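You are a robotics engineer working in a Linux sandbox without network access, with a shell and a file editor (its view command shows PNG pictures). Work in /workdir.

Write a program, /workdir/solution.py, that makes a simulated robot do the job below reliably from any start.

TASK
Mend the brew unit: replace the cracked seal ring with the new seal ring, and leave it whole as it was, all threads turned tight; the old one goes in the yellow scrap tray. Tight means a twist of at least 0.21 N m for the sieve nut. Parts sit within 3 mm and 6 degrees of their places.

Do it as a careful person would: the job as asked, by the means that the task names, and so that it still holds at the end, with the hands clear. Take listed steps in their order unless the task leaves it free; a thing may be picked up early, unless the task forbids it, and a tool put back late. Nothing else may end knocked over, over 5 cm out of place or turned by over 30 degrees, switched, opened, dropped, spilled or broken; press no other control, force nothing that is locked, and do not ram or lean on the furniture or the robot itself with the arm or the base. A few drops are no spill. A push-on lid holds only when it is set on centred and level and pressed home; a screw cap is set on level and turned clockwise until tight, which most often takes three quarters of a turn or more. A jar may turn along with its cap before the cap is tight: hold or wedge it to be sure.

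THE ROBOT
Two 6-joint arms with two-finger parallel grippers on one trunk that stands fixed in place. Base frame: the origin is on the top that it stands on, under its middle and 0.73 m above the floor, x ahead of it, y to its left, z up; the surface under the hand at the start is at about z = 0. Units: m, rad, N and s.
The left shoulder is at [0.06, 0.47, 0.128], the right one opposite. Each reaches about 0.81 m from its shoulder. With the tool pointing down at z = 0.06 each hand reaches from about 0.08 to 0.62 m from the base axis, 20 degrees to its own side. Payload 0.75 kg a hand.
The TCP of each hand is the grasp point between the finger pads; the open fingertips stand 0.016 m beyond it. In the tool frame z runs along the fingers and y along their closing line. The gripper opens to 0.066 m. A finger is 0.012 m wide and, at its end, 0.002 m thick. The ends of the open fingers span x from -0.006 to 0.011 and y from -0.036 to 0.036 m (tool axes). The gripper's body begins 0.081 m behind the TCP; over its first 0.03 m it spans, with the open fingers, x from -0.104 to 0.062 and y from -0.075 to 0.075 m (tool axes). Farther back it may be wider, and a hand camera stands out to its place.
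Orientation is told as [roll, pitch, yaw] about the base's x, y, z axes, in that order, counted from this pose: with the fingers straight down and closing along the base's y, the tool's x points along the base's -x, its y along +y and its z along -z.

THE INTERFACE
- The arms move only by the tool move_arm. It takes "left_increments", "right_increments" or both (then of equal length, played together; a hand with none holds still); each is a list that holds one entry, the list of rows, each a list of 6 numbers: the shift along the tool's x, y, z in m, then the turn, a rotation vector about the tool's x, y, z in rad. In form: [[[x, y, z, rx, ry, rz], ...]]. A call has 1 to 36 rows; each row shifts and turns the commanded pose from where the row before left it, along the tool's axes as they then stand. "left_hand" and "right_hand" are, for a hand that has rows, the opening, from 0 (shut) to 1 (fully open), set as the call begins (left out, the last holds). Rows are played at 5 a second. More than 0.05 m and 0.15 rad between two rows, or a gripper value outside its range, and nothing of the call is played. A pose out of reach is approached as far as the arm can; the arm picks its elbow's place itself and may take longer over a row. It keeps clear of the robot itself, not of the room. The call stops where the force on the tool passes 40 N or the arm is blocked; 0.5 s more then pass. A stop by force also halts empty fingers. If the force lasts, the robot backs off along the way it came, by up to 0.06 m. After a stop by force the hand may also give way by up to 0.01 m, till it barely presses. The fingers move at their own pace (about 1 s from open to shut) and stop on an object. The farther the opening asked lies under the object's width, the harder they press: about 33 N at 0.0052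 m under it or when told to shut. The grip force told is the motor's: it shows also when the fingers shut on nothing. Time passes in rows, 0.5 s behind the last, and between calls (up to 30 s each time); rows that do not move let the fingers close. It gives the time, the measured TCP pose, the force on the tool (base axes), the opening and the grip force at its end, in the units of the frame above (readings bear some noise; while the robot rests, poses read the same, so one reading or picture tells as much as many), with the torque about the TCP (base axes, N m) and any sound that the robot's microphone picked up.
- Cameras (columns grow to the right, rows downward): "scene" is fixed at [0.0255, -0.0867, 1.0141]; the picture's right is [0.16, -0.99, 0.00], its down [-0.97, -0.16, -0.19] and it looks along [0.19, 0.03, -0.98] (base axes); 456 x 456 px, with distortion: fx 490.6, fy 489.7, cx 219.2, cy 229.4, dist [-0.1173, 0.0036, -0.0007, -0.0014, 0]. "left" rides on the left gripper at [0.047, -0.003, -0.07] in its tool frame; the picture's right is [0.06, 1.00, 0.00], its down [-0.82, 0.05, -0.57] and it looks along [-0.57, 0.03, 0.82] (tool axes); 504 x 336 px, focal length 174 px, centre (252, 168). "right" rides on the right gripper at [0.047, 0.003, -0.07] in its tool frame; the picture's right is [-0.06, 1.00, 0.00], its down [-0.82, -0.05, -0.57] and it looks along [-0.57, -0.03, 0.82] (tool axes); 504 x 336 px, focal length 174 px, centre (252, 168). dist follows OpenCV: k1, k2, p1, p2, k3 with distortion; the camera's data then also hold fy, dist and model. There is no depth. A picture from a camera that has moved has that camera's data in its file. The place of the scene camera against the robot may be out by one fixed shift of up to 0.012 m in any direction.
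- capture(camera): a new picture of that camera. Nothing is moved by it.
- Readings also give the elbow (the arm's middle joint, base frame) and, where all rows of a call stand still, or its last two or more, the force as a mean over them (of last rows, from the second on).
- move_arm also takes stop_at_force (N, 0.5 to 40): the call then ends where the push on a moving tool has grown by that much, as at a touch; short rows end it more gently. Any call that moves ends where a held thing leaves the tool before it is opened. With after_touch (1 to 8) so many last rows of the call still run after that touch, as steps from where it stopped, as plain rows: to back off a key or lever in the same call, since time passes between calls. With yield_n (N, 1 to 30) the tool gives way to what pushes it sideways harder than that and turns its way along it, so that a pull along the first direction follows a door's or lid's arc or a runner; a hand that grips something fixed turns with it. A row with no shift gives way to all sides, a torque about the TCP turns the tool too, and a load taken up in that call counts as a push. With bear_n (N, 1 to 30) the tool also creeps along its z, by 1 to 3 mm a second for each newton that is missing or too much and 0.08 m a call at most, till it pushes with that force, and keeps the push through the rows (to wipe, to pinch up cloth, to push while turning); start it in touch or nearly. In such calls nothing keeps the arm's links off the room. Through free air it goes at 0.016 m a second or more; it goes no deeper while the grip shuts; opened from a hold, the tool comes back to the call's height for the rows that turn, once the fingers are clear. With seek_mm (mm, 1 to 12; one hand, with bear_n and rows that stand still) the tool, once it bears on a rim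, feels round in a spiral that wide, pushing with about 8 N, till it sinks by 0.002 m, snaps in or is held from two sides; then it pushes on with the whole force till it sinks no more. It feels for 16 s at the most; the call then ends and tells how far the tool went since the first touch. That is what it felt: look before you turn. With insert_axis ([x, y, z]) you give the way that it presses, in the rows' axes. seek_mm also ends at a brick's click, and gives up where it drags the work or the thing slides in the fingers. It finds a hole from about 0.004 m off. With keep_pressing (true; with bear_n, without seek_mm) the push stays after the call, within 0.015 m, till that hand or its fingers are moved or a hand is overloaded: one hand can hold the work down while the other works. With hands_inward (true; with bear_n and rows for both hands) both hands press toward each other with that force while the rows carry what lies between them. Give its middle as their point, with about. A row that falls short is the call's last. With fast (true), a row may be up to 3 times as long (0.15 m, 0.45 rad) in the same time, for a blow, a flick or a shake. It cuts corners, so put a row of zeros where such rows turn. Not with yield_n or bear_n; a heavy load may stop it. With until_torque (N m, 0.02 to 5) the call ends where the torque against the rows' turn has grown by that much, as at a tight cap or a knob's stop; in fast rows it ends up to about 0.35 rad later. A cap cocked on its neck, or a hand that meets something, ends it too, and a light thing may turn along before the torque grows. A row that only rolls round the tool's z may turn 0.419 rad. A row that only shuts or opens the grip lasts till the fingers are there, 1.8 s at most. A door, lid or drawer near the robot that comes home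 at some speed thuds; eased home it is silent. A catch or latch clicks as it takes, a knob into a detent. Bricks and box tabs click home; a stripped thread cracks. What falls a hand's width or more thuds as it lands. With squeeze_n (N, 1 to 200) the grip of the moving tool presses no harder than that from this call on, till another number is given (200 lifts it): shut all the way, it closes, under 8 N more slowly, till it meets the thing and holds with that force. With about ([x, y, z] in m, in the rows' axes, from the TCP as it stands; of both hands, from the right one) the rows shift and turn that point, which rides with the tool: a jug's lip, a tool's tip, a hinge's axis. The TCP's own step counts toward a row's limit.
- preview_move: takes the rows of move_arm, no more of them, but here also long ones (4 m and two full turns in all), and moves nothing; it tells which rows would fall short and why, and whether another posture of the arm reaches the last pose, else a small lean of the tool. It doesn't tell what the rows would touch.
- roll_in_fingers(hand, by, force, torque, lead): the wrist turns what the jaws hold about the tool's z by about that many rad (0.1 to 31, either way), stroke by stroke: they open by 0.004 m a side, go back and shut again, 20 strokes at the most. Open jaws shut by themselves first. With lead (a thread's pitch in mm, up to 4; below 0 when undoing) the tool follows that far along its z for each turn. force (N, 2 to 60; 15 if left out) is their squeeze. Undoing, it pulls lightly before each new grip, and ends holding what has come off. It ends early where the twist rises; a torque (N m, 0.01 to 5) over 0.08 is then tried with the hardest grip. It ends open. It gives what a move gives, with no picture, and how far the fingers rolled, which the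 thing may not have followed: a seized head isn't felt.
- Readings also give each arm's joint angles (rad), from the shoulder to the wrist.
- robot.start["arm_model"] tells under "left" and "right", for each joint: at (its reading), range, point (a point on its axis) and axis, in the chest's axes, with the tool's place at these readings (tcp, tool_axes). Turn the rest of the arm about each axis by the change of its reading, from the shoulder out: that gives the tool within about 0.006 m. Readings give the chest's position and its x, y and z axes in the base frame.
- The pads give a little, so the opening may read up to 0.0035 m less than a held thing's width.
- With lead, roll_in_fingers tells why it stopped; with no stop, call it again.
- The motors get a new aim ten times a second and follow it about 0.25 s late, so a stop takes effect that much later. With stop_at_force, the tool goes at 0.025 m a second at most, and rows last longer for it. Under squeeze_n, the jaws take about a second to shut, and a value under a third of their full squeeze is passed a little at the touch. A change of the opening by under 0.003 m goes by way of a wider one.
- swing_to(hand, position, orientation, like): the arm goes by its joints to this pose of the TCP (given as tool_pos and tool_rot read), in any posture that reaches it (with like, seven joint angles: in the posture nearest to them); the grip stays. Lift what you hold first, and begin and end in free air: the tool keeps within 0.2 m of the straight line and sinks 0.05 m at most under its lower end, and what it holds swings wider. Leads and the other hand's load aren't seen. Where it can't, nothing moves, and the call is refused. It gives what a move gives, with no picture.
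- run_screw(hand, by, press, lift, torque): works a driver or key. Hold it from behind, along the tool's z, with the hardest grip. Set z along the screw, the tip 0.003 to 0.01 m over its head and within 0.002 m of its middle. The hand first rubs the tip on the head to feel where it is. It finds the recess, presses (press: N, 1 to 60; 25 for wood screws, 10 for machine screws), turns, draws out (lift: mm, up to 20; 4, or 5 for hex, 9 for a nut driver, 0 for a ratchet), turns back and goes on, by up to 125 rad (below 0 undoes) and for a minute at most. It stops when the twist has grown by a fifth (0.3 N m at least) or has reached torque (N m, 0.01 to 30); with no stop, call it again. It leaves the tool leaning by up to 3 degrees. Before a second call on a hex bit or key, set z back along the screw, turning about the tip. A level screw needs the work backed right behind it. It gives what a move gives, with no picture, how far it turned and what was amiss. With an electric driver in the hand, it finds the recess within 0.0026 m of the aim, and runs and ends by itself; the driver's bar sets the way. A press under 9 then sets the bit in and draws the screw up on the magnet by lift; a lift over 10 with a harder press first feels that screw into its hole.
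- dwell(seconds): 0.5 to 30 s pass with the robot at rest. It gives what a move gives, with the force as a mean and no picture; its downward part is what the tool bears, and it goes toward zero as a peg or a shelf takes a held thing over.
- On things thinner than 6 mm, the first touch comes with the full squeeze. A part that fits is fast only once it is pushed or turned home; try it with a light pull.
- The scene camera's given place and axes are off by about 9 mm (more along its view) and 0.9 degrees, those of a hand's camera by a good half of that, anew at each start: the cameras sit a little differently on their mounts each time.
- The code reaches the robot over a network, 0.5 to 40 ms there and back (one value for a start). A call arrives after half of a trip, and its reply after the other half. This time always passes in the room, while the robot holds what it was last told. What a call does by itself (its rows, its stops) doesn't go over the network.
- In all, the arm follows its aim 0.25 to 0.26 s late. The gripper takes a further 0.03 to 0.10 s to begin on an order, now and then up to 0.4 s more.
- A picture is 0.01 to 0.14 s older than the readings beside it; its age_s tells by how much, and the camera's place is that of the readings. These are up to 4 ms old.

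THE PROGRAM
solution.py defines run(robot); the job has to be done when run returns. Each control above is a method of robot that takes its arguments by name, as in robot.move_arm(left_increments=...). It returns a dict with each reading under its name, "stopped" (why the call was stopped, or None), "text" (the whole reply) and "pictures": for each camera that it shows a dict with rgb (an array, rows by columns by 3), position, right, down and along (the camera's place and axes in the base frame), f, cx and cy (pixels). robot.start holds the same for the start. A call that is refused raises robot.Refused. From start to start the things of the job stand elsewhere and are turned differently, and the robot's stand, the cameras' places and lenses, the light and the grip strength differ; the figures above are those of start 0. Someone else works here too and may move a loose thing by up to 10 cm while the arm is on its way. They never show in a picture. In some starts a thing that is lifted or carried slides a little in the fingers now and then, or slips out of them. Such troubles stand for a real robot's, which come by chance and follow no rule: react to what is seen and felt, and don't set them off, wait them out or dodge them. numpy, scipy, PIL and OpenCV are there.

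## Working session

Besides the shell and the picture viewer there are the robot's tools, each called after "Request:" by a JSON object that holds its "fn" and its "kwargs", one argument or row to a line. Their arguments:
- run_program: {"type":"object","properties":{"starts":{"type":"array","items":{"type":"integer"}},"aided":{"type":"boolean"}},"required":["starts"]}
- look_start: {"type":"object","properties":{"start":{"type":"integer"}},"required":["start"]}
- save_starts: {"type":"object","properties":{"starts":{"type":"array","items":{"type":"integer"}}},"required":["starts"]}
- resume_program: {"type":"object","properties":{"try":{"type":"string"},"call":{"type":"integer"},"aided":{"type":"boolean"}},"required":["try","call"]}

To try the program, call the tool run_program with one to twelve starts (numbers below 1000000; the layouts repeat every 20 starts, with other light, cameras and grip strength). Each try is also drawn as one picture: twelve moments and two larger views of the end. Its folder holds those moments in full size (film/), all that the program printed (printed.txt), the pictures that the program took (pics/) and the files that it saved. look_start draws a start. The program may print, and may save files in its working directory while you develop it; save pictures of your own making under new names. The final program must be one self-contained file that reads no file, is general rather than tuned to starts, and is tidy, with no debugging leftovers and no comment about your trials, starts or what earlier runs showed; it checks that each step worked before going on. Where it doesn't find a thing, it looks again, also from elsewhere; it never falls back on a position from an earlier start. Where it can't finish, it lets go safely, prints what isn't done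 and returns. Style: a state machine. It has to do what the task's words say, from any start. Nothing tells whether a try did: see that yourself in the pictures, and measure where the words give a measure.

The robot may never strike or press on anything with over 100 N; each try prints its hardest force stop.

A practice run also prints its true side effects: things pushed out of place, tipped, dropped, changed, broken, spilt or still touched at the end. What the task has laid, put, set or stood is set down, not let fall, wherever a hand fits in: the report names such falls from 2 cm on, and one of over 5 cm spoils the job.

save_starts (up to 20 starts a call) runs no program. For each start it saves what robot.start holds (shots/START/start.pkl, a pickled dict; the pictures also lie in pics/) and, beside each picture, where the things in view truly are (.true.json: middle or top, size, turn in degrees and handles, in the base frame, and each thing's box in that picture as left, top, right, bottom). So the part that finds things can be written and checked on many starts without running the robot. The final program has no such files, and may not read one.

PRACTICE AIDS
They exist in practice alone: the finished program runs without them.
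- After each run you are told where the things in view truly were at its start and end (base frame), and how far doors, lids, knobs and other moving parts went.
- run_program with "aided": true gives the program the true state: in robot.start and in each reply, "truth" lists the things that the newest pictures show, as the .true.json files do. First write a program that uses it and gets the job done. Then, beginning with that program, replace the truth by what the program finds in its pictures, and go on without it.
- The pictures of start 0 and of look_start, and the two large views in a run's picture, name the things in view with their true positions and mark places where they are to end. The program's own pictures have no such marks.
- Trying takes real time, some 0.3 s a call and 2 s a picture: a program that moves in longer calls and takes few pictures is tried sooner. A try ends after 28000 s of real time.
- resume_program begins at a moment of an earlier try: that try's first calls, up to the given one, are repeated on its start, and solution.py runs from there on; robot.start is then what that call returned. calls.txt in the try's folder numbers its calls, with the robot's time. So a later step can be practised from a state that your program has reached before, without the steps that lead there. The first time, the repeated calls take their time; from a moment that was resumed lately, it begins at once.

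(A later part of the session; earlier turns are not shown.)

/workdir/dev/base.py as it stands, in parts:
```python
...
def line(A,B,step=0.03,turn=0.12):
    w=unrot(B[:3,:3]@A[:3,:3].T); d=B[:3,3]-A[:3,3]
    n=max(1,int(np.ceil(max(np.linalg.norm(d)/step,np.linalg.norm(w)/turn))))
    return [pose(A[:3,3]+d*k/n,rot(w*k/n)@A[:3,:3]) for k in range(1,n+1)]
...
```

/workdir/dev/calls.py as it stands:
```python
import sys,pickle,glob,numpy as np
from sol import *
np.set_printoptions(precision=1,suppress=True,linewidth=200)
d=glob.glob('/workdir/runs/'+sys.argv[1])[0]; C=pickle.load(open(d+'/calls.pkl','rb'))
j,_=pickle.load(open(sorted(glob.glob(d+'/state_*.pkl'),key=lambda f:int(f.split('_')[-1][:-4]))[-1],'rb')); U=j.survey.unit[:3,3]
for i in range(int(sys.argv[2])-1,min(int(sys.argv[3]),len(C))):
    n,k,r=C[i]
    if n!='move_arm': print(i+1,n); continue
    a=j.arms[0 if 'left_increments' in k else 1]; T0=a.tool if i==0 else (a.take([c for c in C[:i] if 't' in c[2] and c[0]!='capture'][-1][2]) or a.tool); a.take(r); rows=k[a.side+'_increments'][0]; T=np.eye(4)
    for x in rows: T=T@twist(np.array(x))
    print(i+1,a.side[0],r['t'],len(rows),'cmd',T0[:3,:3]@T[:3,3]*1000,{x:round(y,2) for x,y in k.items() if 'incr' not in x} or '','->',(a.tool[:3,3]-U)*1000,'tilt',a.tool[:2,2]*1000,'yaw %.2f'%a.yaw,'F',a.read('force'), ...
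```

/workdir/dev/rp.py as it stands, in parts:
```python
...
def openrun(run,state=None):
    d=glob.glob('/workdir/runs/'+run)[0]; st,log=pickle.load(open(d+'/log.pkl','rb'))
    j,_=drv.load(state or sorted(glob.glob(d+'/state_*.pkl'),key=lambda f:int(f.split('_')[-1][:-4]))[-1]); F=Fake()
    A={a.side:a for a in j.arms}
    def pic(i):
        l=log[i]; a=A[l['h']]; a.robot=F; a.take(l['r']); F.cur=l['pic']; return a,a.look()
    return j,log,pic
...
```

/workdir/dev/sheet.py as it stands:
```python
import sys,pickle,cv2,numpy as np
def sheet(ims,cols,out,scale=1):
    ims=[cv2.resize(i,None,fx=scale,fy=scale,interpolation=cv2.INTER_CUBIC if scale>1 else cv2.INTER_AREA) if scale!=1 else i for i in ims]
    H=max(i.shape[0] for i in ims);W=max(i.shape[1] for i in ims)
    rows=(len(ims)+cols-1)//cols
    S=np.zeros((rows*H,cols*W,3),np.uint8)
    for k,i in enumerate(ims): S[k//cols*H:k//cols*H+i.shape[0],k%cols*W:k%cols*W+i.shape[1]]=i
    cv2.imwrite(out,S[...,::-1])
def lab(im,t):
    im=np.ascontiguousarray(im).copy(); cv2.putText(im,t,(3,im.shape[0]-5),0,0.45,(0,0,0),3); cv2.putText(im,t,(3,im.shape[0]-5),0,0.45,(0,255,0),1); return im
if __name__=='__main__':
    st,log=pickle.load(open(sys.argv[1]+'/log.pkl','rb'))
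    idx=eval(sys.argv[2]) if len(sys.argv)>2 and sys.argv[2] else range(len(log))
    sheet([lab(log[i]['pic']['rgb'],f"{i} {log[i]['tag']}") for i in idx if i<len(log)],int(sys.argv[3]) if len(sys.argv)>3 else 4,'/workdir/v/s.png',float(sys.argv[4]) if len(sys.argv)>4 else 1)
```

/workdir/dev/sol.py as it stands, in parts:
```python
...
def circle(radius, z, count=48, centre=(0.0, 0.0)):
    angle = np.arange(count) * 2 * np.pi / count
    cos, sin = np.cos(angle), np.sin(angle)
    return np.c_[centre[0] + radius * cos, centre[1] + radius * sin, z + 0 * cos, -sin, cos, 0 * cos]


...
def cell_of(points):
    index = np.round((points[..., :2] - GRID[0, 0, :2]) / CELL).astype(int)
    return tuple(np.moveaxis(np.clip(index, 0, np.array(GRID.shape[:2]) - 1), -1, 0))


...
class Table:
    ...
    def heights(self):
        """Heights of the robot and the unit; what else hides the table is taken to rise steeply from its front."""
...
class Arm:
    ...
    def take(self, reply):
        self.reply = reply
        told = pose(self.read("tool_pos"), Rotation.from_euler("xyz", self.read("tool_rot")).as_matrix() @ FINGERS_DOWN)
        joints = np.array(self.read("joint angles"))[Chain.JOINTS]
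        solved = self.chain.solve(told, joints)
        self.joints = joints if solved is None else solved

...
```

```bash
cd /workdir/dev; (python3 calls.py 050_start64 317 324; python3 calls.py 050_start66 421 421) | sed -E 's/ +/ /g; s/\(left hand\)//; s/; the commanded.*//' | cut -c1-200;  grep -oE "^c[0-9]+ |sieve\([^)]*\)" ../runs/050_start64/notes.txt | grep -B1 sieve | tail -8 | tr '\n' ' '; python3 - <<'EOF'
from rp import *
import cv2
j,log,pic=openrun('050_start66'); H=j.table.heights(); im=cv2.applyColorMap((np.clip(H/.25,0,1)*255).astype(np.uint8),cv2.COLORMAP_JET)[...,::-1].copy()
a=j.arms[0]
for i in range(136,153):
    if log[i]['h']=='left': a.take(log[i]['r']); c=cell_of(a.position); cv2.circle(im,(int(c[1]),int(c[0])),2,(255,255,255),-1)
P=[]
for i in (143,144): a.take(log[i]['r']); P.append(tuple(int(v) for v in cell_of(a.position))[::-1]); print(a.position*1000,a.yaw)
cv2.line(im,*P,(255,0,255)); im=im[::-1,::-1][:336]
j2,log2,_=openrun('050_start64')
sheet([im,log[144]['pic']['rgb'],log2[76]['pic']['rgb'],log2[77]['pic']['rgb']],2,'/tmp/m.png')
EOF
```

```text
317 l 672.8 8 cmd [-41.2 -27.5 -74.8] -> [ 83.8 377.5 85.8] tilt [100.4 -39. ] yaw 2.75 F [0.8, 0.0, 3.5] -0.02 w 0.0661 
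318 capture
319 l 674.4 5 cmd [ -5.1 4. -36.3] -> [ 79.8 381.3 50.4] tilt [ 88.8 -33. ] yaw 2.75 F [4.0, 0.1, 3.2] -0.09 w 0.0661 
320 l 676.4 7 cmd [ -0.1 -1.7 -15. ] -> [ 80. 379.3 35.5] tilt [ 91.2 -39.4] yaw 2.76 F [-2.8, -0.9, 0.9] 0.05 w 0.0661 
321 l 678.0 1 cmd [0. 0. 0.] {'squeeze_n': 200, 'left_hand': 0.0} -> [ 80.9 379.1 35.5] tilt [ 96. -41.] yaw 2.76 F [2.6, 0.3, 3.9] -0.13 w 0.0482 
322 l 680.3 7 cmd [ 5.4 0.3 37.1] -> [ 81.8 378.8 67.2] tilt [104.1 -36.4] yaw 2.76 F [1.3, 0.1, 1.7] 0.02 w 0.0 stopped in row 7 : the held thing left the tool
323 l 682.5 8 cmd [ 3.4 0. 38.7] -> [ 81.5 378.4 99.4] tilt [ 94.3 -40. ] yaw 2.76 F [0.1, -0.2, -6.3] 0.11 w 0.0 
324 l 684.0 1 cmd [0. 0. 0.] {'squeeze_n': 200, 'left_hand': 1.0} -> [ 81.7 378.5 99.8] tilt [ 95.6 -39.4] yaw 2.76 F [0.8, -0.3, -4.2] -0.02 w 0.0661 
421 l 1113.6 27 cmd [285.4 362.2 -45. ] -> [220.9 276. 155.6] tilt [-13.6 -16.9] yaw 1.90 F [2.2, -1.3, 2.4] 0.01 w 0.0657 
c230  sieve(362, 314, 5, 0) -- c242  sieve(400, 517, 23, 90) -- c330  sieve(401, 517, 23, 90) [108.7   5.8 157.1] 0.038069439605065813
[431.5 355.3 155.6] 1.9005840587781218
```

View /tmp/m.png

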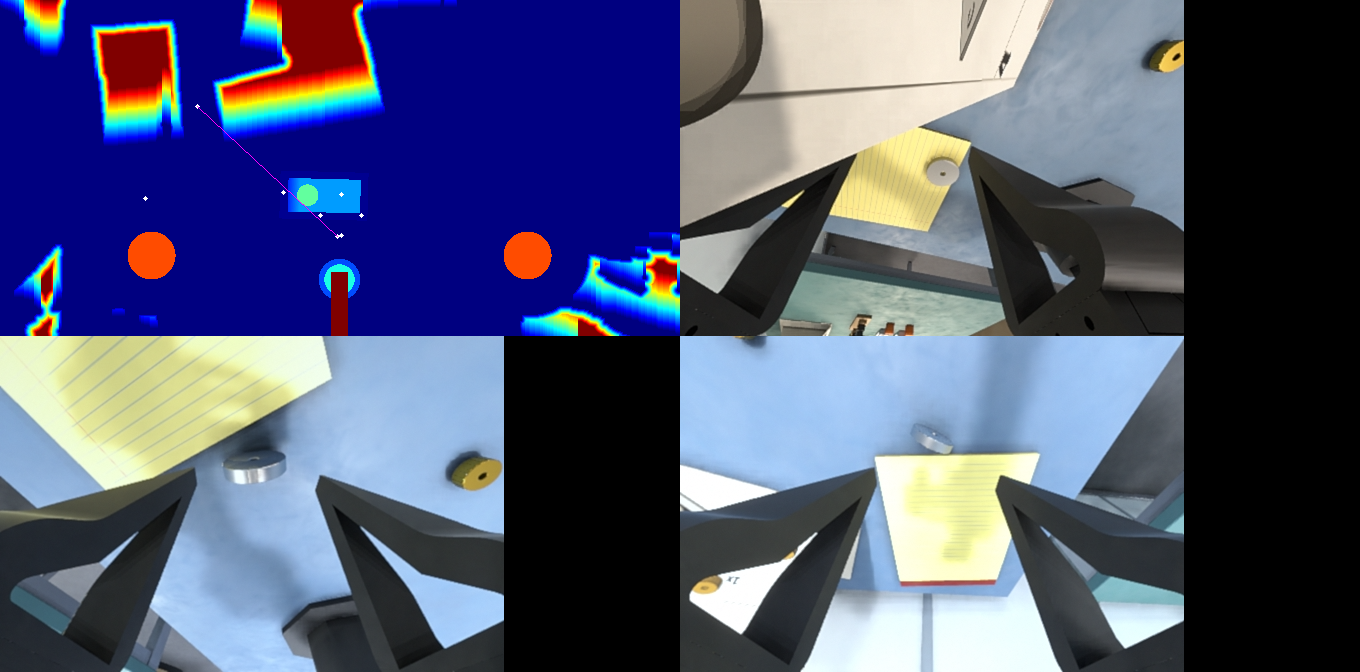

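```bash
cd /workdir; md5sum solution.py dev/keep/solution_045.py; ls; ls dev; wc -l src/*.py; diff <(cat dev/keep/src_045/*.py) <(cat src/*.py)
```

```text
2ae6b014186b632dc4c1f10250aabcdf  solution.py
2ae6b014186b632dc4c1f10250aabcdf  dev/keep/solution_045.py
dev
pics
runs
shots
solution.py
src
start0
v
M.pkl
P.pkl
__pycache__
base.py
build.py
calls.py
crop.py
drops.py
droptest.py
drv.py
ed.py
edge0.py
harness.py
inject.py
keep
mounts.pkl
off.py
plot.py
probe.py
release.py
res.py
rp.py
s1.py
s10.py
s11.py
s2.py
s3.py
s4.py
s5.py
s6.py
s7.py
s8.py
s9.py
sheet.py
snd.py
sol.py
st_bare.pkl
st_nut.pkl
st_nuton.pkl
st_snug.pkl
standing.pkl
stub.py
summ.py
t1.py
t10.py
t11.py
t12.py
t13.py
t14.py
t15.py
t16.py
t17.py
t18.py
t19.py
t2.py
t20.py
t21.py
t3.py
t30.py
t31.py
t32.py
t33.py
t34.py
t4.py
t5.py
t6.py
t7.py
t8.py
t9.py
tables.pkl
views.pkl
  127 src/a_geom.py
  183 src/b_edges.py
  436 src/c_things.py
  221 src/d_arm.py
  780 src/e_job.py
 1747 total
237a238,246
>     def grain(self, colour):
>         """Each pixel's edge as a complex number: its clearness, up to 1, at twice the angle of its normal.
> 
>         Things of another warm colour than the given one are left out.
>         """
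>         others = cv2.dilate(((self.colours > GREY) & (self.colours != colour)).astype(np.uint8), np.ones((5, 5)))
>         squares = (self.slopes(1.2) @ [1, 1j]) ** 2
>         return squares.sum(2) / (np.abs(squares).sum(2) + 4) * (self.free > others)
> 
494c503,506
<     return frame @ over if part is SIEVE and not perforated(picture, fit.frame) else frame
---
>     if part is not SIEVE:
>         return frame
>     frame[:3, 3] += sight / sight[2] * max(-0.003 - part.foot(frame)[2], 0)     # its chamfer can make it seem far
>     return frame if perforated(picture, fit.frame) else frame @ over
572a585,646
> class EdgeSearch:
>     """The search for a ring or the sieve that stands on its edge.
> 
>     The sieve then mirrors the table and one picture tells little, so votes for its outline are summed over pictures.
>     """
> 
>     AXES = [rot(UP * yaw) @ rot([0, tilt, 0]) for yaw in np.arange(16) * np.pi / 16 for tilt in (-1.15, 1.15, 1.57)]
>     ODDS = 0.18                # what a fair view must bring for a place to gain
>     LIKELY, SURE = 0.2, 0.8    # sums of votes
> 
>     def __init__(self, table, part, region):
>         relief = np.maximum(table.relief(without=part), table.fixed[..., None])
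>         self.part, self.heights = part, relief[..., 0]
>         middles = GRID + UP * (relief[..., :1] + part.radius - 0.001)
>         self.middles = middles[region & (relief[..., 1] <= PLATE_TOP)]
>         stable = [(axes[2, 2] < 0.1) | (relief[cell_of(self.middles - 0.02 * axes[:, 2])][:, 1] > 0.012)
>                   for axes in self.AXES]
>         self.votes = np.where(stable, 0.0, -np.inf)
> 
>     def add(self, picture):
>         eye, grain = picture.camera[:3, 3], picture.grain(self.part.colour)
>         pixels = picture.pixels(apply(inv(picture.camera), self.middles))
>         ranges = norm(eye - self.middles)
>         shown = (picture.sample(picture.free, pixels) > 0) & (ranges < min(0.55, 2 * eye[2]))
>         sight = np.linspace(self.middles[shown], eye, 30)
>         shown[shown] = (self.heights[cell_of(sight)] < sight[..., 2]).all(0)
>         busy = shown & (picture.sample(cv2.blur(np.abs(grain), (21, 21)), pixels) > 0.1)
>         for votes, axes in zip(self.votes, self.AXES):
>             facing = (eye - self.middles) @ axes[:, 2] / ranges
>             tried = busy & np.isfinite(votes)
>             edges = self.outlines(self.middles[tried], axes, np.sign(facing[tried]))
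>             at, normals = picture.trace(inv(picture.camera), edges.reshape(-1, 6))
>             wanted = ((normals @ [1, -1j]) ** 2).reshape(edges.shape[:2])
>             wanted -= wanted.mean(1, keepdims=True)     # so that straight lines bring nothing
>             votes[tried] += (picture.sample(grain, at).reshape(wanted.shape) * wanted).real.mean(1)
>             votes[shown] -= self.ODDS * np.minimum(2 * np.abs(facing[shown]), 1)
> 
>     def outlines(self, middles, axes, sides):
>         """For each place, the edge of the face on the given side and the top of the other face's."""
>         rim = (circle(self.part.radius, 0, 20).reshape(-1, 3) @ axes.T).reshape(-1, 6)
>         front = sides[:, None, None] * np.r_[axes[:, 2] * self.part.waist, 0, 0, 0]
>         edges = np.concatenate([rim + front, rim[rim[:, 2] > 0.3 * self.part.radius] - front], 1)
>         return edges + np.c_[middles, 0 * middles][:, None]
> 
>     def viewpoints(self):
>         """Places round the likeliest ones, for a closer look."""
>         votes = self.votes.max(0)
>         for _ in range(6):
>             if votes.max(initial=0) > self.LIKELY:
>                 middle = self.middles[votes.argmax()]
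>                 votes[norm(self.middles - middle) < 0.05] = 0
>                 yield from middle + circle(0.05, 0, 4)[:, :3]
> 
>     def best(self, least):
>         """The frame with the most votes, or None if they are too few."""
>         if self.votes.max(initial=0) < least:
>             return None
>         way, place = np.unravel_index(self.votes.argmax(), self.votes.shape)
>         note("edge", self.votes.max(), self.middles[place] * 1000, self.AXES[way][:, 2] * 100)
>         return pose(self.middles[place], self.AXES[way]) @ pose(-UP * self.part.waist)
> 
> 
592a667
>         walls = np.minimum(0.07, 0.09 - local[..., 1])
595,596c670,671
<              outside(HOUSING, local) < 0.004, norm(GRID) < 0.052, outside(PLATE, local) < 0],
<             [1.0, 0.2, STUD_TOP, 0.1, 0.07, 0.05, PLATE_TOP]).astype(np.float32)
---
>              outside(HOUSING, local) < 0.002, norm(GRID) < 0.052, outside(PLATE, local) < 0],
>             [1.0, 0.2, STUD_TOP, 0.1, walls, 0.05, PLATE_TOP]).astype(np.float32)
1081c1156,1157
<         for picture in self.views(self.lost_at):
---
>         on_edge = EdgeSearch(self.table, part, region=part is not NUT)
>         for picture in itertools.chain(self.views(self.lost_at), self.overviews(on_edge.viewpoints())):
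1084a1161,1165
>             on_edge.add(picture)
>             frame = on_edge.best(EdgeSearch.SURE)
>             if frame is not None:
>                 self.table.parts[part] = frame
>                 return
1087a1169,1185
>     def look_at_lying(self, arm, part, place, yaw, pitch):
>         """Bring the hand close over a part and note anew where it lies, if it is there."""
>         self.visit(arm, place + UP * HOVER, yaw, pitch)
>         del self.table.parts[part]
>         self.table.update(arm.look(), [part], [place])
> 
>     def look_at_standing(self, arm, part, place, yaw, pitch):
>         """The same for a part on its edge, which takes several views."""
>         search = EdgeSearch(self.table, part, region=norm(GRID - place) < 0.03)
>         for offset in ([-0.05, 0.03, OVERVIEW], [-0.02, -0.04, OVERVIEW], [0, 0, HOVER + part.radius]):
>             self.visit(arm, place + rot(UP * yaw) @ offset, yaw, pitch)
>             search.add(arm.look())
>         del self.table.parts[part]
>         frame = search.best(EdgeSearch.LIKELY)
>         if frame is not None:
>             self.table.parts[part] = frame
> 
1196,1198c1294,1295
<         self.visit(arm, place + UP * HOVER, yaw, pitch)
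<         del self.table.parts[part]
<         self.table.update(arm.look(), [part], [place])
---
>         on_edge = part is not NUT and abs(before[2, 2]) < 0.5
>         (self.look_at_standing if on_edge else self.look_at_lying)(arm, part, place, yaw, pitch)
```

```bash
cd /workdir; cat src/e_job.py | head -430
```

```text
# ---------------------------------------------------------------- handling the parts

REACH = 0.565         # how far from its shoulder an arm works with the fingers straight down
HOVER = 0.06          # height of the TCP for a close look at the table
OVERVIEW = 0.16       # and for a look at the stack or round a place
LOOKOUT_HEIGHT = 0.29
REST = (0.22, 0.31, -1.5)     # x, y and yaw for the left arm, mirrored for the right
LOOKOUTS = [(0.2, 0.12, -1.5), (0.2, 0.12, -0.3), (0.12, 0.16, -0.6), (0.29, 0.14, -0.9),
            (0.24, 0.14, -2.4), (0.2, 0.26, 0.2), (0.28, 0.6, 1.0), (0.22, 0.14, 1.4)]
TURNS = np.arange(-27, 28) / 10     # yaws from an arm's bearing
TURNED = np.array([pose(axes=rot(UP * turn)) for turn in TURNS])
PITCHES = np.array(sorted(np.arange(-6, 7) / 10, key=abs))
SWING = np.pi / 4     # how far the hand may pitch with its fingertips at the table


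class Workshop:
    """The two arms at the table. The worker is the arm nearer to the unit."""

    def __init__(self, robot):
        self.arms = [Arm(robot, side) for side in ("left", "right")]
        self.survey = self.table = self.worker = None
        self.stack = {part: pose(UP * part.seat) for part in (OLD_RING, SIEVE, NUT)}    # in the unit's frame
        self.lost_at = np.zeros(3)

    def other(self, arm):
        return self.arms[1 - self.arms.index(arm)]

    def serving(self, position):
        """The worker, unless only the other arm reaches the position."""
        helper = self.other(self.worker)
        reach = REACH if position[0] > self.worker.chain.shoulder[0] else 0.0
        return self.worker if self.worker.distance(position) < max(reach, helper.distance(position)) else helper

    @property
    def stud(self):
        return self.survey.unit[:3, 3]

    @property
    def stack_yaw(self):
        """The yaw at which the camera looks across the unit."""
        return self.yaw_along(self.survey.unit[:3, 0])

    def yaw_along(self, line):
        """The worker's easier yaw over the stud at which the fingers close square to a line."""
        bearing = self.worker.bearing(self.stud)
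        return bearing + wrap(2 * (np.arctan2(line[1], line[0]) - bearing)) / 2

    # ------------------------------------------------------------ getting about

    def travel(self, arm, position, yaw, pitch=0.0):
        """Take the hand over what is in the way, in a bow round the mast. What it holds is carried low."""
        start = arm.position
        count = int(max(norm(position - start) / 0.03, abs(yaw - arm.yaw) / 0.1, abs(pitch - arm.pitch) / 0.1)) + 2
        line, yaws, pitches = (np.linspace(*ends, count)
                               for ends in ((start, position), (arm.yaw, yaw), (arm.pitch, pitch)))
        way = line
        if self.table is not None:
            if arm.held:
                line[1:-1, 2] = line[:, 2].min()
            relief = self.table.relief()[..., :5]
            mast = relief > TALLEST + 0.01

            def clearance(heights, way):
                return self.table.clearance(heights, list(map(pointing, way, yaws, pitches)))

            way = min((line + np.outer(np.sin(np.linspace(0, np.pi, count)), [bow, 0, 0])
                       for bow in (0, 0.04, 0.08, 0.12)),
                      key=lambda way: (clearance(mast, way) < 0).sum())
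            needed = maximum_filter1d(way[:, 2] + np.maximum(0.02 - clearance(relief * ~mast, way).min(1), 0), 3)
            way[:, 2] = np.minimum(np.maximum.accumulate(needed), np.maximum.accumulate(needed[::-1])[::-1])
        arm.resting = False
        arm.move(*map(arm.reaching, way, yaws, pitches), arm.reaching(position, yaw, pitch), step=0.042)
        self.check_hold(arm)
        if arm.reply["stopped"]:
            raise Trouble(f"the {arm.side} arm was stopped on its way")

    def go_to_lookout(self, arm, lookout):
        x, y, yaw = lookout
        side = np.sign(arm.chain.shoulder[1])
        self.travel(arm, np.array([x, side * y, LOOKOUT_HEIGHT]), side * yaw)

    def rest(self, arm):
        if not arm.resting:
            self.go_to_lookout(arm, REST)
            arm.resting = True

    def visit(self, arm, position, yaw, pitch=0.0):
        self.rest(self.other(arm))
        self.travel(arm, position, yaw, pitch)

    def tour(self, arms, lookouts):
        """Pictures from each of the lookouts, each with the arm that took it."""
        for arm in arms:
            self.rest(self.other(arm))
            for lookout in lookouts:
                self.go_to_lookout(arm, lookout)
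                yield arm, arm.look()

    def rooms(self, arm, position, relief, pitch):
        """How much room the hand has at a position, for each of the turns."""
        tools = pose(position + UP * dip(pitch), rot(UP * arm.bearing(position))) @ TURNED @ pointing(0 * UP, 0, pitch)
        wrist_straight = (pitch < -0.65) & (np.abs(TURNS) < 0.7)
        usable = arm.reaches(tools) & (np.abs(TURNS) < 2.75 - abs(pitch)) & ~wrist_straight
        return np.where(
            usable, np.minimum(self.table.room(relief, tools), arm.elbow_room(position, TURNS, pitch)), -0.04)

    def best_attitude(self, arm, position, relief, pitches=(0.0,), axis=UP):
        """The yaw, and the first of the pitches, that leave the hand room at a position; and that room.

        The fingers close as square to the axis as they can. After a look in vain another yaw is favoured.
        """
        yaws, best = arm.bearing(position) + TURNS, None
        skews = np.abs(np.cos(yaws) * axis[1] - np.sin(yaws) * axis[0])
        costs = 0.1 * skews + 0.003 * np.abs(yaws - self.stack_yaw - wrap(2.0 * len(self.table.refuted)))
        for pitch in pitches:
            rooms = np.where(skews < 0.2, self.rooms(arm, position, relief, pitch), -0.04)
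            k = np.argmax(rooms + np.convolve(rooms, [0.1] * 5, "same") - costs)
            if best is None or rooms[k] > best[2]:
                best = yaws[k], pitch, rooms[k]
            if best[2] >= 0.005:
                break
        return best

    def free_spot(self, part, arms, wish, room_at):
        """A place on the table, near the wish, where room_at(arm, position, relief) gives these arms room."""
        relief = self.table.relief()
        spots = GRID[::6, ::6].reshape(-1, 3)
        spots = spots[(relief[cell_of(spots)][:, -1] == 0) & (spots[:, 0] > self.worker.chain.shoulder[0])]
        distances = np.array([arm.distance(spots) for arm in arms])
        costs = 0.08 * norm(spots - wish) + 0.3 * np.maximum(distances.max(0) - REACH, 0)
        costs[(distances.min(0) < 0.22) | (distances.max(0) > REACH + 0.03)] = np.inf
        for place in self.table.refuted:
            costs[norm(spots - place) < 0.05] = np.inf
        plenty, best, spot = 0.03, -np.inf, None
        for k in np.argsort(costs):
            if plenty - costs[k] <= best:
                break
            room = min(plenty, *(room_at(arm, spots[k] + UP * part.grasp, relief) for arm in arms))
            if room > 0 and room - costs[k] > best:
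                best, spot = room - costs[k], spots[k]
        if spot is None:
            raise Trouble(f"there is no room for the {part.name}")
        return spot

    def room_to_lay(self, arm, position, relief):
        return self.best_attitude(arm, position, relief, (arm.upright if arm.held else 0.0) + PITCHES[:5])[2]

    def rooms_to_swing(self, arm, position, relief):
        return np.min([self.rooms(arm, position, relief, pitch) for pitch in (-SWING, 0.0, SWING)], 0)

    def beside_unit(self, arm):
        return self.stud + [0, 0.14 * np.sign(arm.chain.shoulder[1]), 0]

    # ------------------------------------------------------------ looking

    def overviews(self, places):
        for place in places:
            arm, above = self.serving(place), place * [1, 1, 0] + UP * OVERVIEW
            yaw, _, room = self.best_attitude(arm, above, self.table.relief())
            if room > 0:
                self.visit(arm, above, yaw)
                yield arm.look()

    def views(self, near):
        """Pictures of the table: from over a place, from the first lookouts, from round the unit, from the others."""
        arms = [self.serving(near), self.other(self.serving(near))]
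        round_unit = apply(self.survey.unit, [[0, 0.09, 0], [0.08, 0, 0], [-0.08, 0, 0], [0, -0.16, 0]])
        for places, lookouts in (([near], [REST] + LOOKOUTS[:2]), (round_unit, LOOKOUTS[2:])):
            yield from self.overviews(places)
            for _, picture in self.tour(arms, lookouts):
                yield picture

    def find_tray(self):
        before = self.table.tray
        for picture in self.views(self.stud if before is None else before[:3, 3]):
            self.table.update(picture, [])
            if self.table.tray is not before:
                return
        raise Lost("the tray is nowhere to be seen")

    def find(self, part):
        """Look for a part on the stack and on the table, unless its place is known."""
        if part in self.stack or part in self.table.parts or any(arm.held is part for arm in self.arms):
            return
        if norm((self.lost_at - self.stud)[:2]) < 0.04 and self.see_on_stack(part):
            return
        on_edge = EdgeSearch(self.table, part, region=part is not NUT)
        for picture in itertools.chain(self.views(self.lost_at), self.overviews(on_edge.viewpoints())):
            self.table.update(picture, [part])
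            if part in self.table.parts:
                return
            on_edge.add(picture)
            frame = on_edge.best(EdgeSearch.SURE)
            if frame is not None:
                self.table.parts[part] = frame
                return
        self.table.refuted, self.lost_at = [], self.stud
        raise Lost(f"the {part.name} is nowhere to be seen")

    def look_at_lying(self, arm, part, place, yaw, pitch):
        """Bring the hand close over a part and note anew where it lies, if it is there."""
        self.visit(arm, place + UP * HOVER, yaw, pitch)
        del self.table.parts[part]
        self.table.update(arm.look(), [part], [place])

    def look_at_standing(self, arm, part, place, yaw, pitch):
        """The same for a part on its edge, which takes several views."""
        search = EdgeSearch(self.table, part, region=norm(GRID - place) < 0.03)
        for offset in ([-0.05, 0.03, OVERVIEW], [-0.02, -0.04, OVERVIEW], [0, 0, HOVER + part.radius]):
            self.visit(arm, place + rot(UP * yaw) @ offset, yaw, pitch)
            search.add(arm.look())
        del self.table.parts[part]
        frame = search.best(EdgeSearch.LIKELY)
        if frame is not None:
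            self.table.parts[part] = frame

    def see_unit(self, picture):
        """The unit's frame as this picture shows it."""
        guess = inv(picture.camera) @ self.survey.unit
        fit = picture.fit(unit_edges, lambda x: guess @ twist(x), [0.002] * 3 + [0.004] * 3)
        note("unit", fit.x[:3] * 1000, fit.share)
        if fit.share < 0.5:
            raise Trouble("the unit is not seen clearly")
        return picture.camera @ fit.frame

    def look_at_stack(self, back=0.0):
        self.visit(self.worker, self.stud + rot(UP * self.stack_yaw) @ [-back, 0, OVERVIEW], self.stack_yaw)
        picture = self.worker.look()
        return picture, self.see_unit(picture)

    def see_on_stack(self, part):
        """Whether a part lies on the stack; notes how. A slanting view shows its height and tilt best."""
        self.stack.pop(part, None)
        self.lost_at = self.stud
        for back in (0.06, 0.0):
            frame = find_on_stack(*self.look_at_stack(back), part)
            note("stack", part.name, frame if frame is None else untwist(frame)[:5] * 1000)
            if frame is not None:
                level = norm(frame[:2, 2]) < 0.15
                self.stack[part] = pose(frame[:3, 3]) if level else frame
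                if level:
                    break
        return part in self.stack

    def see_in_hand(self, arm):
        """Measure how the held part lies in the fingers. Gives the picture, or None if the part is not made out."""
        part, picture = arm.held, arm.look()
        beside_fingers, picture.free = picture.free, picture.all_free()
        guess = inv(arm.mount) @ arm.hold
        fit, slid = (search_part(picture, part, guess, (0.007, 0.0005), 0.004, tilts)
                     for tilts in ([0.0], np.linspace(-0.45, 0.45, 7)))
        note("held", part.name, fit.x[:3] * 1000, fit.hits, fit.share, slid.x[:5] * 1000, slid.hits)
        if abs(slid.x[4]) * part.radius > 0.0016 and slid.hits > 1.15 * fit.hits:
            fit = slid
        if fit.share < 0.45:
            return None
        arm.hold = arm.mount @ fit.frame
        picture.free = beside_fingers
        picture.hide_part(part, fit.frame)
        return picture

    def check_hold(self, arm):
        if arm.held and not arm.grips(arm.held):
            part, arm.held, self.lost_at = arm.held, None, arm.tool[:3, 3]
            raise Trouble(f"the {part.name} is not in the hand")

    # ------------------------------------------------------------ taking and laying down

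    def close_on(self, arm, part, frame):
        """Shut the fingers on a part that lies in this frame."""
        arm.grip(0)
        axis = frame[:3, 2] @ arm.tool[:3, :3]
        tilt, skew = arm.pitch - pitch_of(axis), axis[1] * (abs(axis[1]) > 0.07)
        lying = (pose(part.middle(frame), rot(UP * arm.yaw) @ rot([0, tilt, 0]) @ rot([-skew, 0, 0]))
                 @ pose(-UP * part.waist))
        arm.held, arm.hold = part, inv(arm.tool) @ lying
        arm.hold[1, 3] = 0
        arm.square = (arm.grips_across(part) and norm(frame[:2, 2]) < 0.05
                      and (part not in self.stack or self.on_stud(part)))
        self.table.parts.pop(part, None)
        self.stack.pop(part, None)
        self.check_hold(arm)

    def take_hold(self, arm, part, frame, yaw, pitch):
        """With the fingers about a part, take it and lift it."""
        position = part.grasp_position(frame, yaw, pitch)
        for tolerance in (0.001, 0.002):
            arm.settle(pointing(position, yaw, pitch), tolerance, tries=3)
        if arm.bears() and arm.position[2] < position[2] + 0.004:
            position[2] = arm.position[2] + 0.002
            arm.move(pointing(position, yaw, pitch), in_touch=True)
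        note("grasp", part.name, (arm.position - position) * 1000)
        if norm(arm.position - position) > 0.003:
            raise Trouble(f"the fingers do not get down beside the {part.name}")
        self.close_on(arm, part, frame)
        arm.move(arm.reaching(position + UP * 0.03, yaw, pitch), step=0.008, in_touch=True)
        self.check_hold(arm)

    def grasp(self, arm, part, frame, yaw, pitch=0.0):
        goal = pointing(part.grasp_position(frame, yaw, pitch), yaw, pitch)
        arm.move(raised(goal, 0.014))
        arm.settle(raised(goal, 0.014), 0.002)
        arm.move(goal, step=0.005)
        self.take_hold(arm, part, frame, yaw, pitch)

    def plan_grasp(self, wanted, part):
        """The arm, yaw, pitch and room for taking a part from the table; the wanted arm if it does so with ease."""
        frame, relief, plans = self.table.parts[part], self.table.relief(without=part), []
        position = part.grasp_position(frame, 0.0, 0.0) + UP * (self.table.floor(part) - part.foot(frame)[2])
        for arm in (wanted, self.other(wanted)):
            if arm is self.serving(position) or position[0] > arm.chain.shoulder[0]:
                plans.append((arm, *self.best_attitude(arm, position, relief, PITCHES, frame[:3, 2])))
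        return max(plans, key=lambda plan: min(plan[3], 0.005) - 0.01 * max(abs(plan[2]), 0.2))

    def pick_up(self, wanted, part):
        """Look closely at a part on the table and take it, unless it does not lie as it was thought to."""
        before = self.table.parts[part]
        place = self.lost_at = part.middle(before) * [1, 1, 0]
        arm, yaw, pitch, room = self.plan_grasp(wanted, part)
        note("pick", part.name, arm.side, place * 1000, before[:3, 2], yaw, pitch, room)
        if room < 0:
            del self.table.parts[part]
            self.table.refuted.append(place)
            raise Trouble(f"there is no room for the fingers at the {part.name}")
        on_edge = part is not NUT and abs(before[2, 2]) < 0.5
        (self.look_at_standing if on_edge else self.look_at_lying)(arm, part, place, yaw, pitch)
        frame = self.table.parts.get(part)
        if frame is None:
            self.table.refuted.append(place)
        elif (norm((part.middle(frame) - place)[:2]) < min(room + 0.003, 0.02)
              and abs(frame[:3, 2] @ arm.tool[:3, 1]) < 0.25):
            self.table.refuted = []
            self.grasp(arm, part, frame, yaw, pitch)

    def take_off(self, part):
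        _, unit = self.look_at_stack()
        frame = unit @ self.stack[part]
        self.grasp(self.worker, part, frame, self.yaw_along(frame[:3, 2]) if frame[2, 2] < 0.99 else self.stack_yaw)

    def set_down(self, arm, place, yaw, pitch):
        """Lower the held part till it stands at the place and loosen the fingers. Gives the part's frame."""
        part = arm.held
        goal = pointing(place + UP * (LOWEST_GRASP + dip(pitch)), yaw, pitch)
        goal[:3, 3] += np.maximum(place + UP * 0.0007 - part.foot(goal @ arm.hold), [-1, -1, 0])
        for height, step in ((0.008, 0.015), (0.0, 0.004)):
            arm.move(raised(goal, height), step=step)
            self.check_hold(arm)
        note("set", gap(goal, arm.tool) * 1000, arm.read("force"))
        if norm(gap(goal, arm.tool)[:3]) > 0.012:
            self.table.refuted.append(place)
            raise Trouble(f"the {part.name} does not get down to its place")
        lying = arm.tool @ arm.hold
        arm.let_go(2 * part.radius + 0.007)
        self.lost_at = place
        return raised(lying, place[2] - part.foot(lying)[2])

    def lay_down(self, arm, place, ground=None):
        """Lay the held part at the place, right way up, and see where it lies. Ground is the colour to find there."""
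        part = arm.held
        yaw, pitch, room = self.best_attitude(
            arm, place + UP * part.grasp, self.table.relief(), arm.upright + PITCHES[:7])
        note("lay", part.name, place * 1000, yaw, pitch, room)
        if room < 0:
            raise Trouble(f"there is no room to lay down the {part.name}")
        self.visit(arm, place + UP * HOVER, yaw, pitch)
        picture = self.see_in_hand(arm)
        if picture and ground:
            shown = picture.colours_at(place + circle(0.04, 0.0)[:, :3])
            note("ground", np.bincount(shown))
            if np.isin(shown, [ground, GLARE, HIDDEN]).mean() < 0.85:
                raise Trouble(f"the place for the {part.name} is not where it was")
        self.set_down(arm, place, yaw, pitch)
        arm.move(arm.reaching(place + UP * HOVER, yaw, pitch), step=0.015, in_touch=True)
        arm.let_go()
        self.table.update(arm.look(), [part], [place])

    def turn_over(self, arm):
        """Right the held part by quarter turns: stand it on the table, swing the hand and take a new hold."""
        part = arm.held
        spot = self.free_spot(part, [arm], self.beside_unit(arm), lambda *at: self.rooms_to_swing(*at).max())
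        rooms = self.rooms_to_swing(arm, spot + UP * part.grasp, self.table.relief())
        yaw = arm.bearing(spot) + TURNS[np.argmax(rooms + np.convolve(rooms, [0.1] * 5, "same"))]
        while abs(arm.upright) > SWING + 0.2:
            sense = np.sign(arm.upright)
            standing = sense * ((abs(arm.upright) + SWING - 0.15) % (np.pi / 2) - SWING + 0.15)
            note("turn", part.name, spot * 1000, yaw, arm.upright, standing)
            self.visit(arm, spot + UP * HOVER, yaw, standing)
            frame = self.set_down(arm, spot, yaw, standing)
            arm.let_go(2 * part.radius + 0.012)
            arm.move(*(pointing(part.grasp_position(frame, yaw, pitch) + UP * 0.002, yaw, pitch)
                       for pitch in np.linspace(standing, -sense * SWING, 18)))
            self.take_hold(arm, part, frame, yaw, -sense * SWING)

    def lay_aside(self, arm):
        if abs(arm.upright) > SWING + 0.2:
            self.turn_over(arm)
        self.lay_down(arm, self.free_spot(arm.held, [arm], self.beside_unit(arm), self.room_to_lay))

    def fetch(self, arm, part):
        """Get a part squarely into this hand from wherever it is, by way of the other hand if need be."""
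        other = self.other(arm)
        for _ in range(12):
            self.find(part)
            if arm.held is part:
                if arm.square and abs(arm.upright) < (0.05 if part is NUT else 0.25):
                    return
                self.lay_aside(arm)
            elif other.held is part:
                if abs(other.upright) > SWING + 0.2:
                    self.turn_over(other)
                between = (arm.chain.shoulder + other.chain.shoulder) / 2 * [1, 1, 0] + [0.1, 0, 0]
                self.lay_down(other, self.free_spot(part, self.arms, between, self.room_to_lay))
            elif part in self.stack:
                self.take_off(part)
            else:
                self.pick_up(arm, part)
        raise Trouble(f"the {part.name} could not be picked up")

    def park(self, part):
        """See to it that a part lies on the table."""
        self.find(part)
        if part not in self.table.parts:
            self.fetch(self.worker, part)
            self.lay_aside(self.worker)

    # ------------------------------------------------------------ building the stack

    def over_stud(self, height):
```

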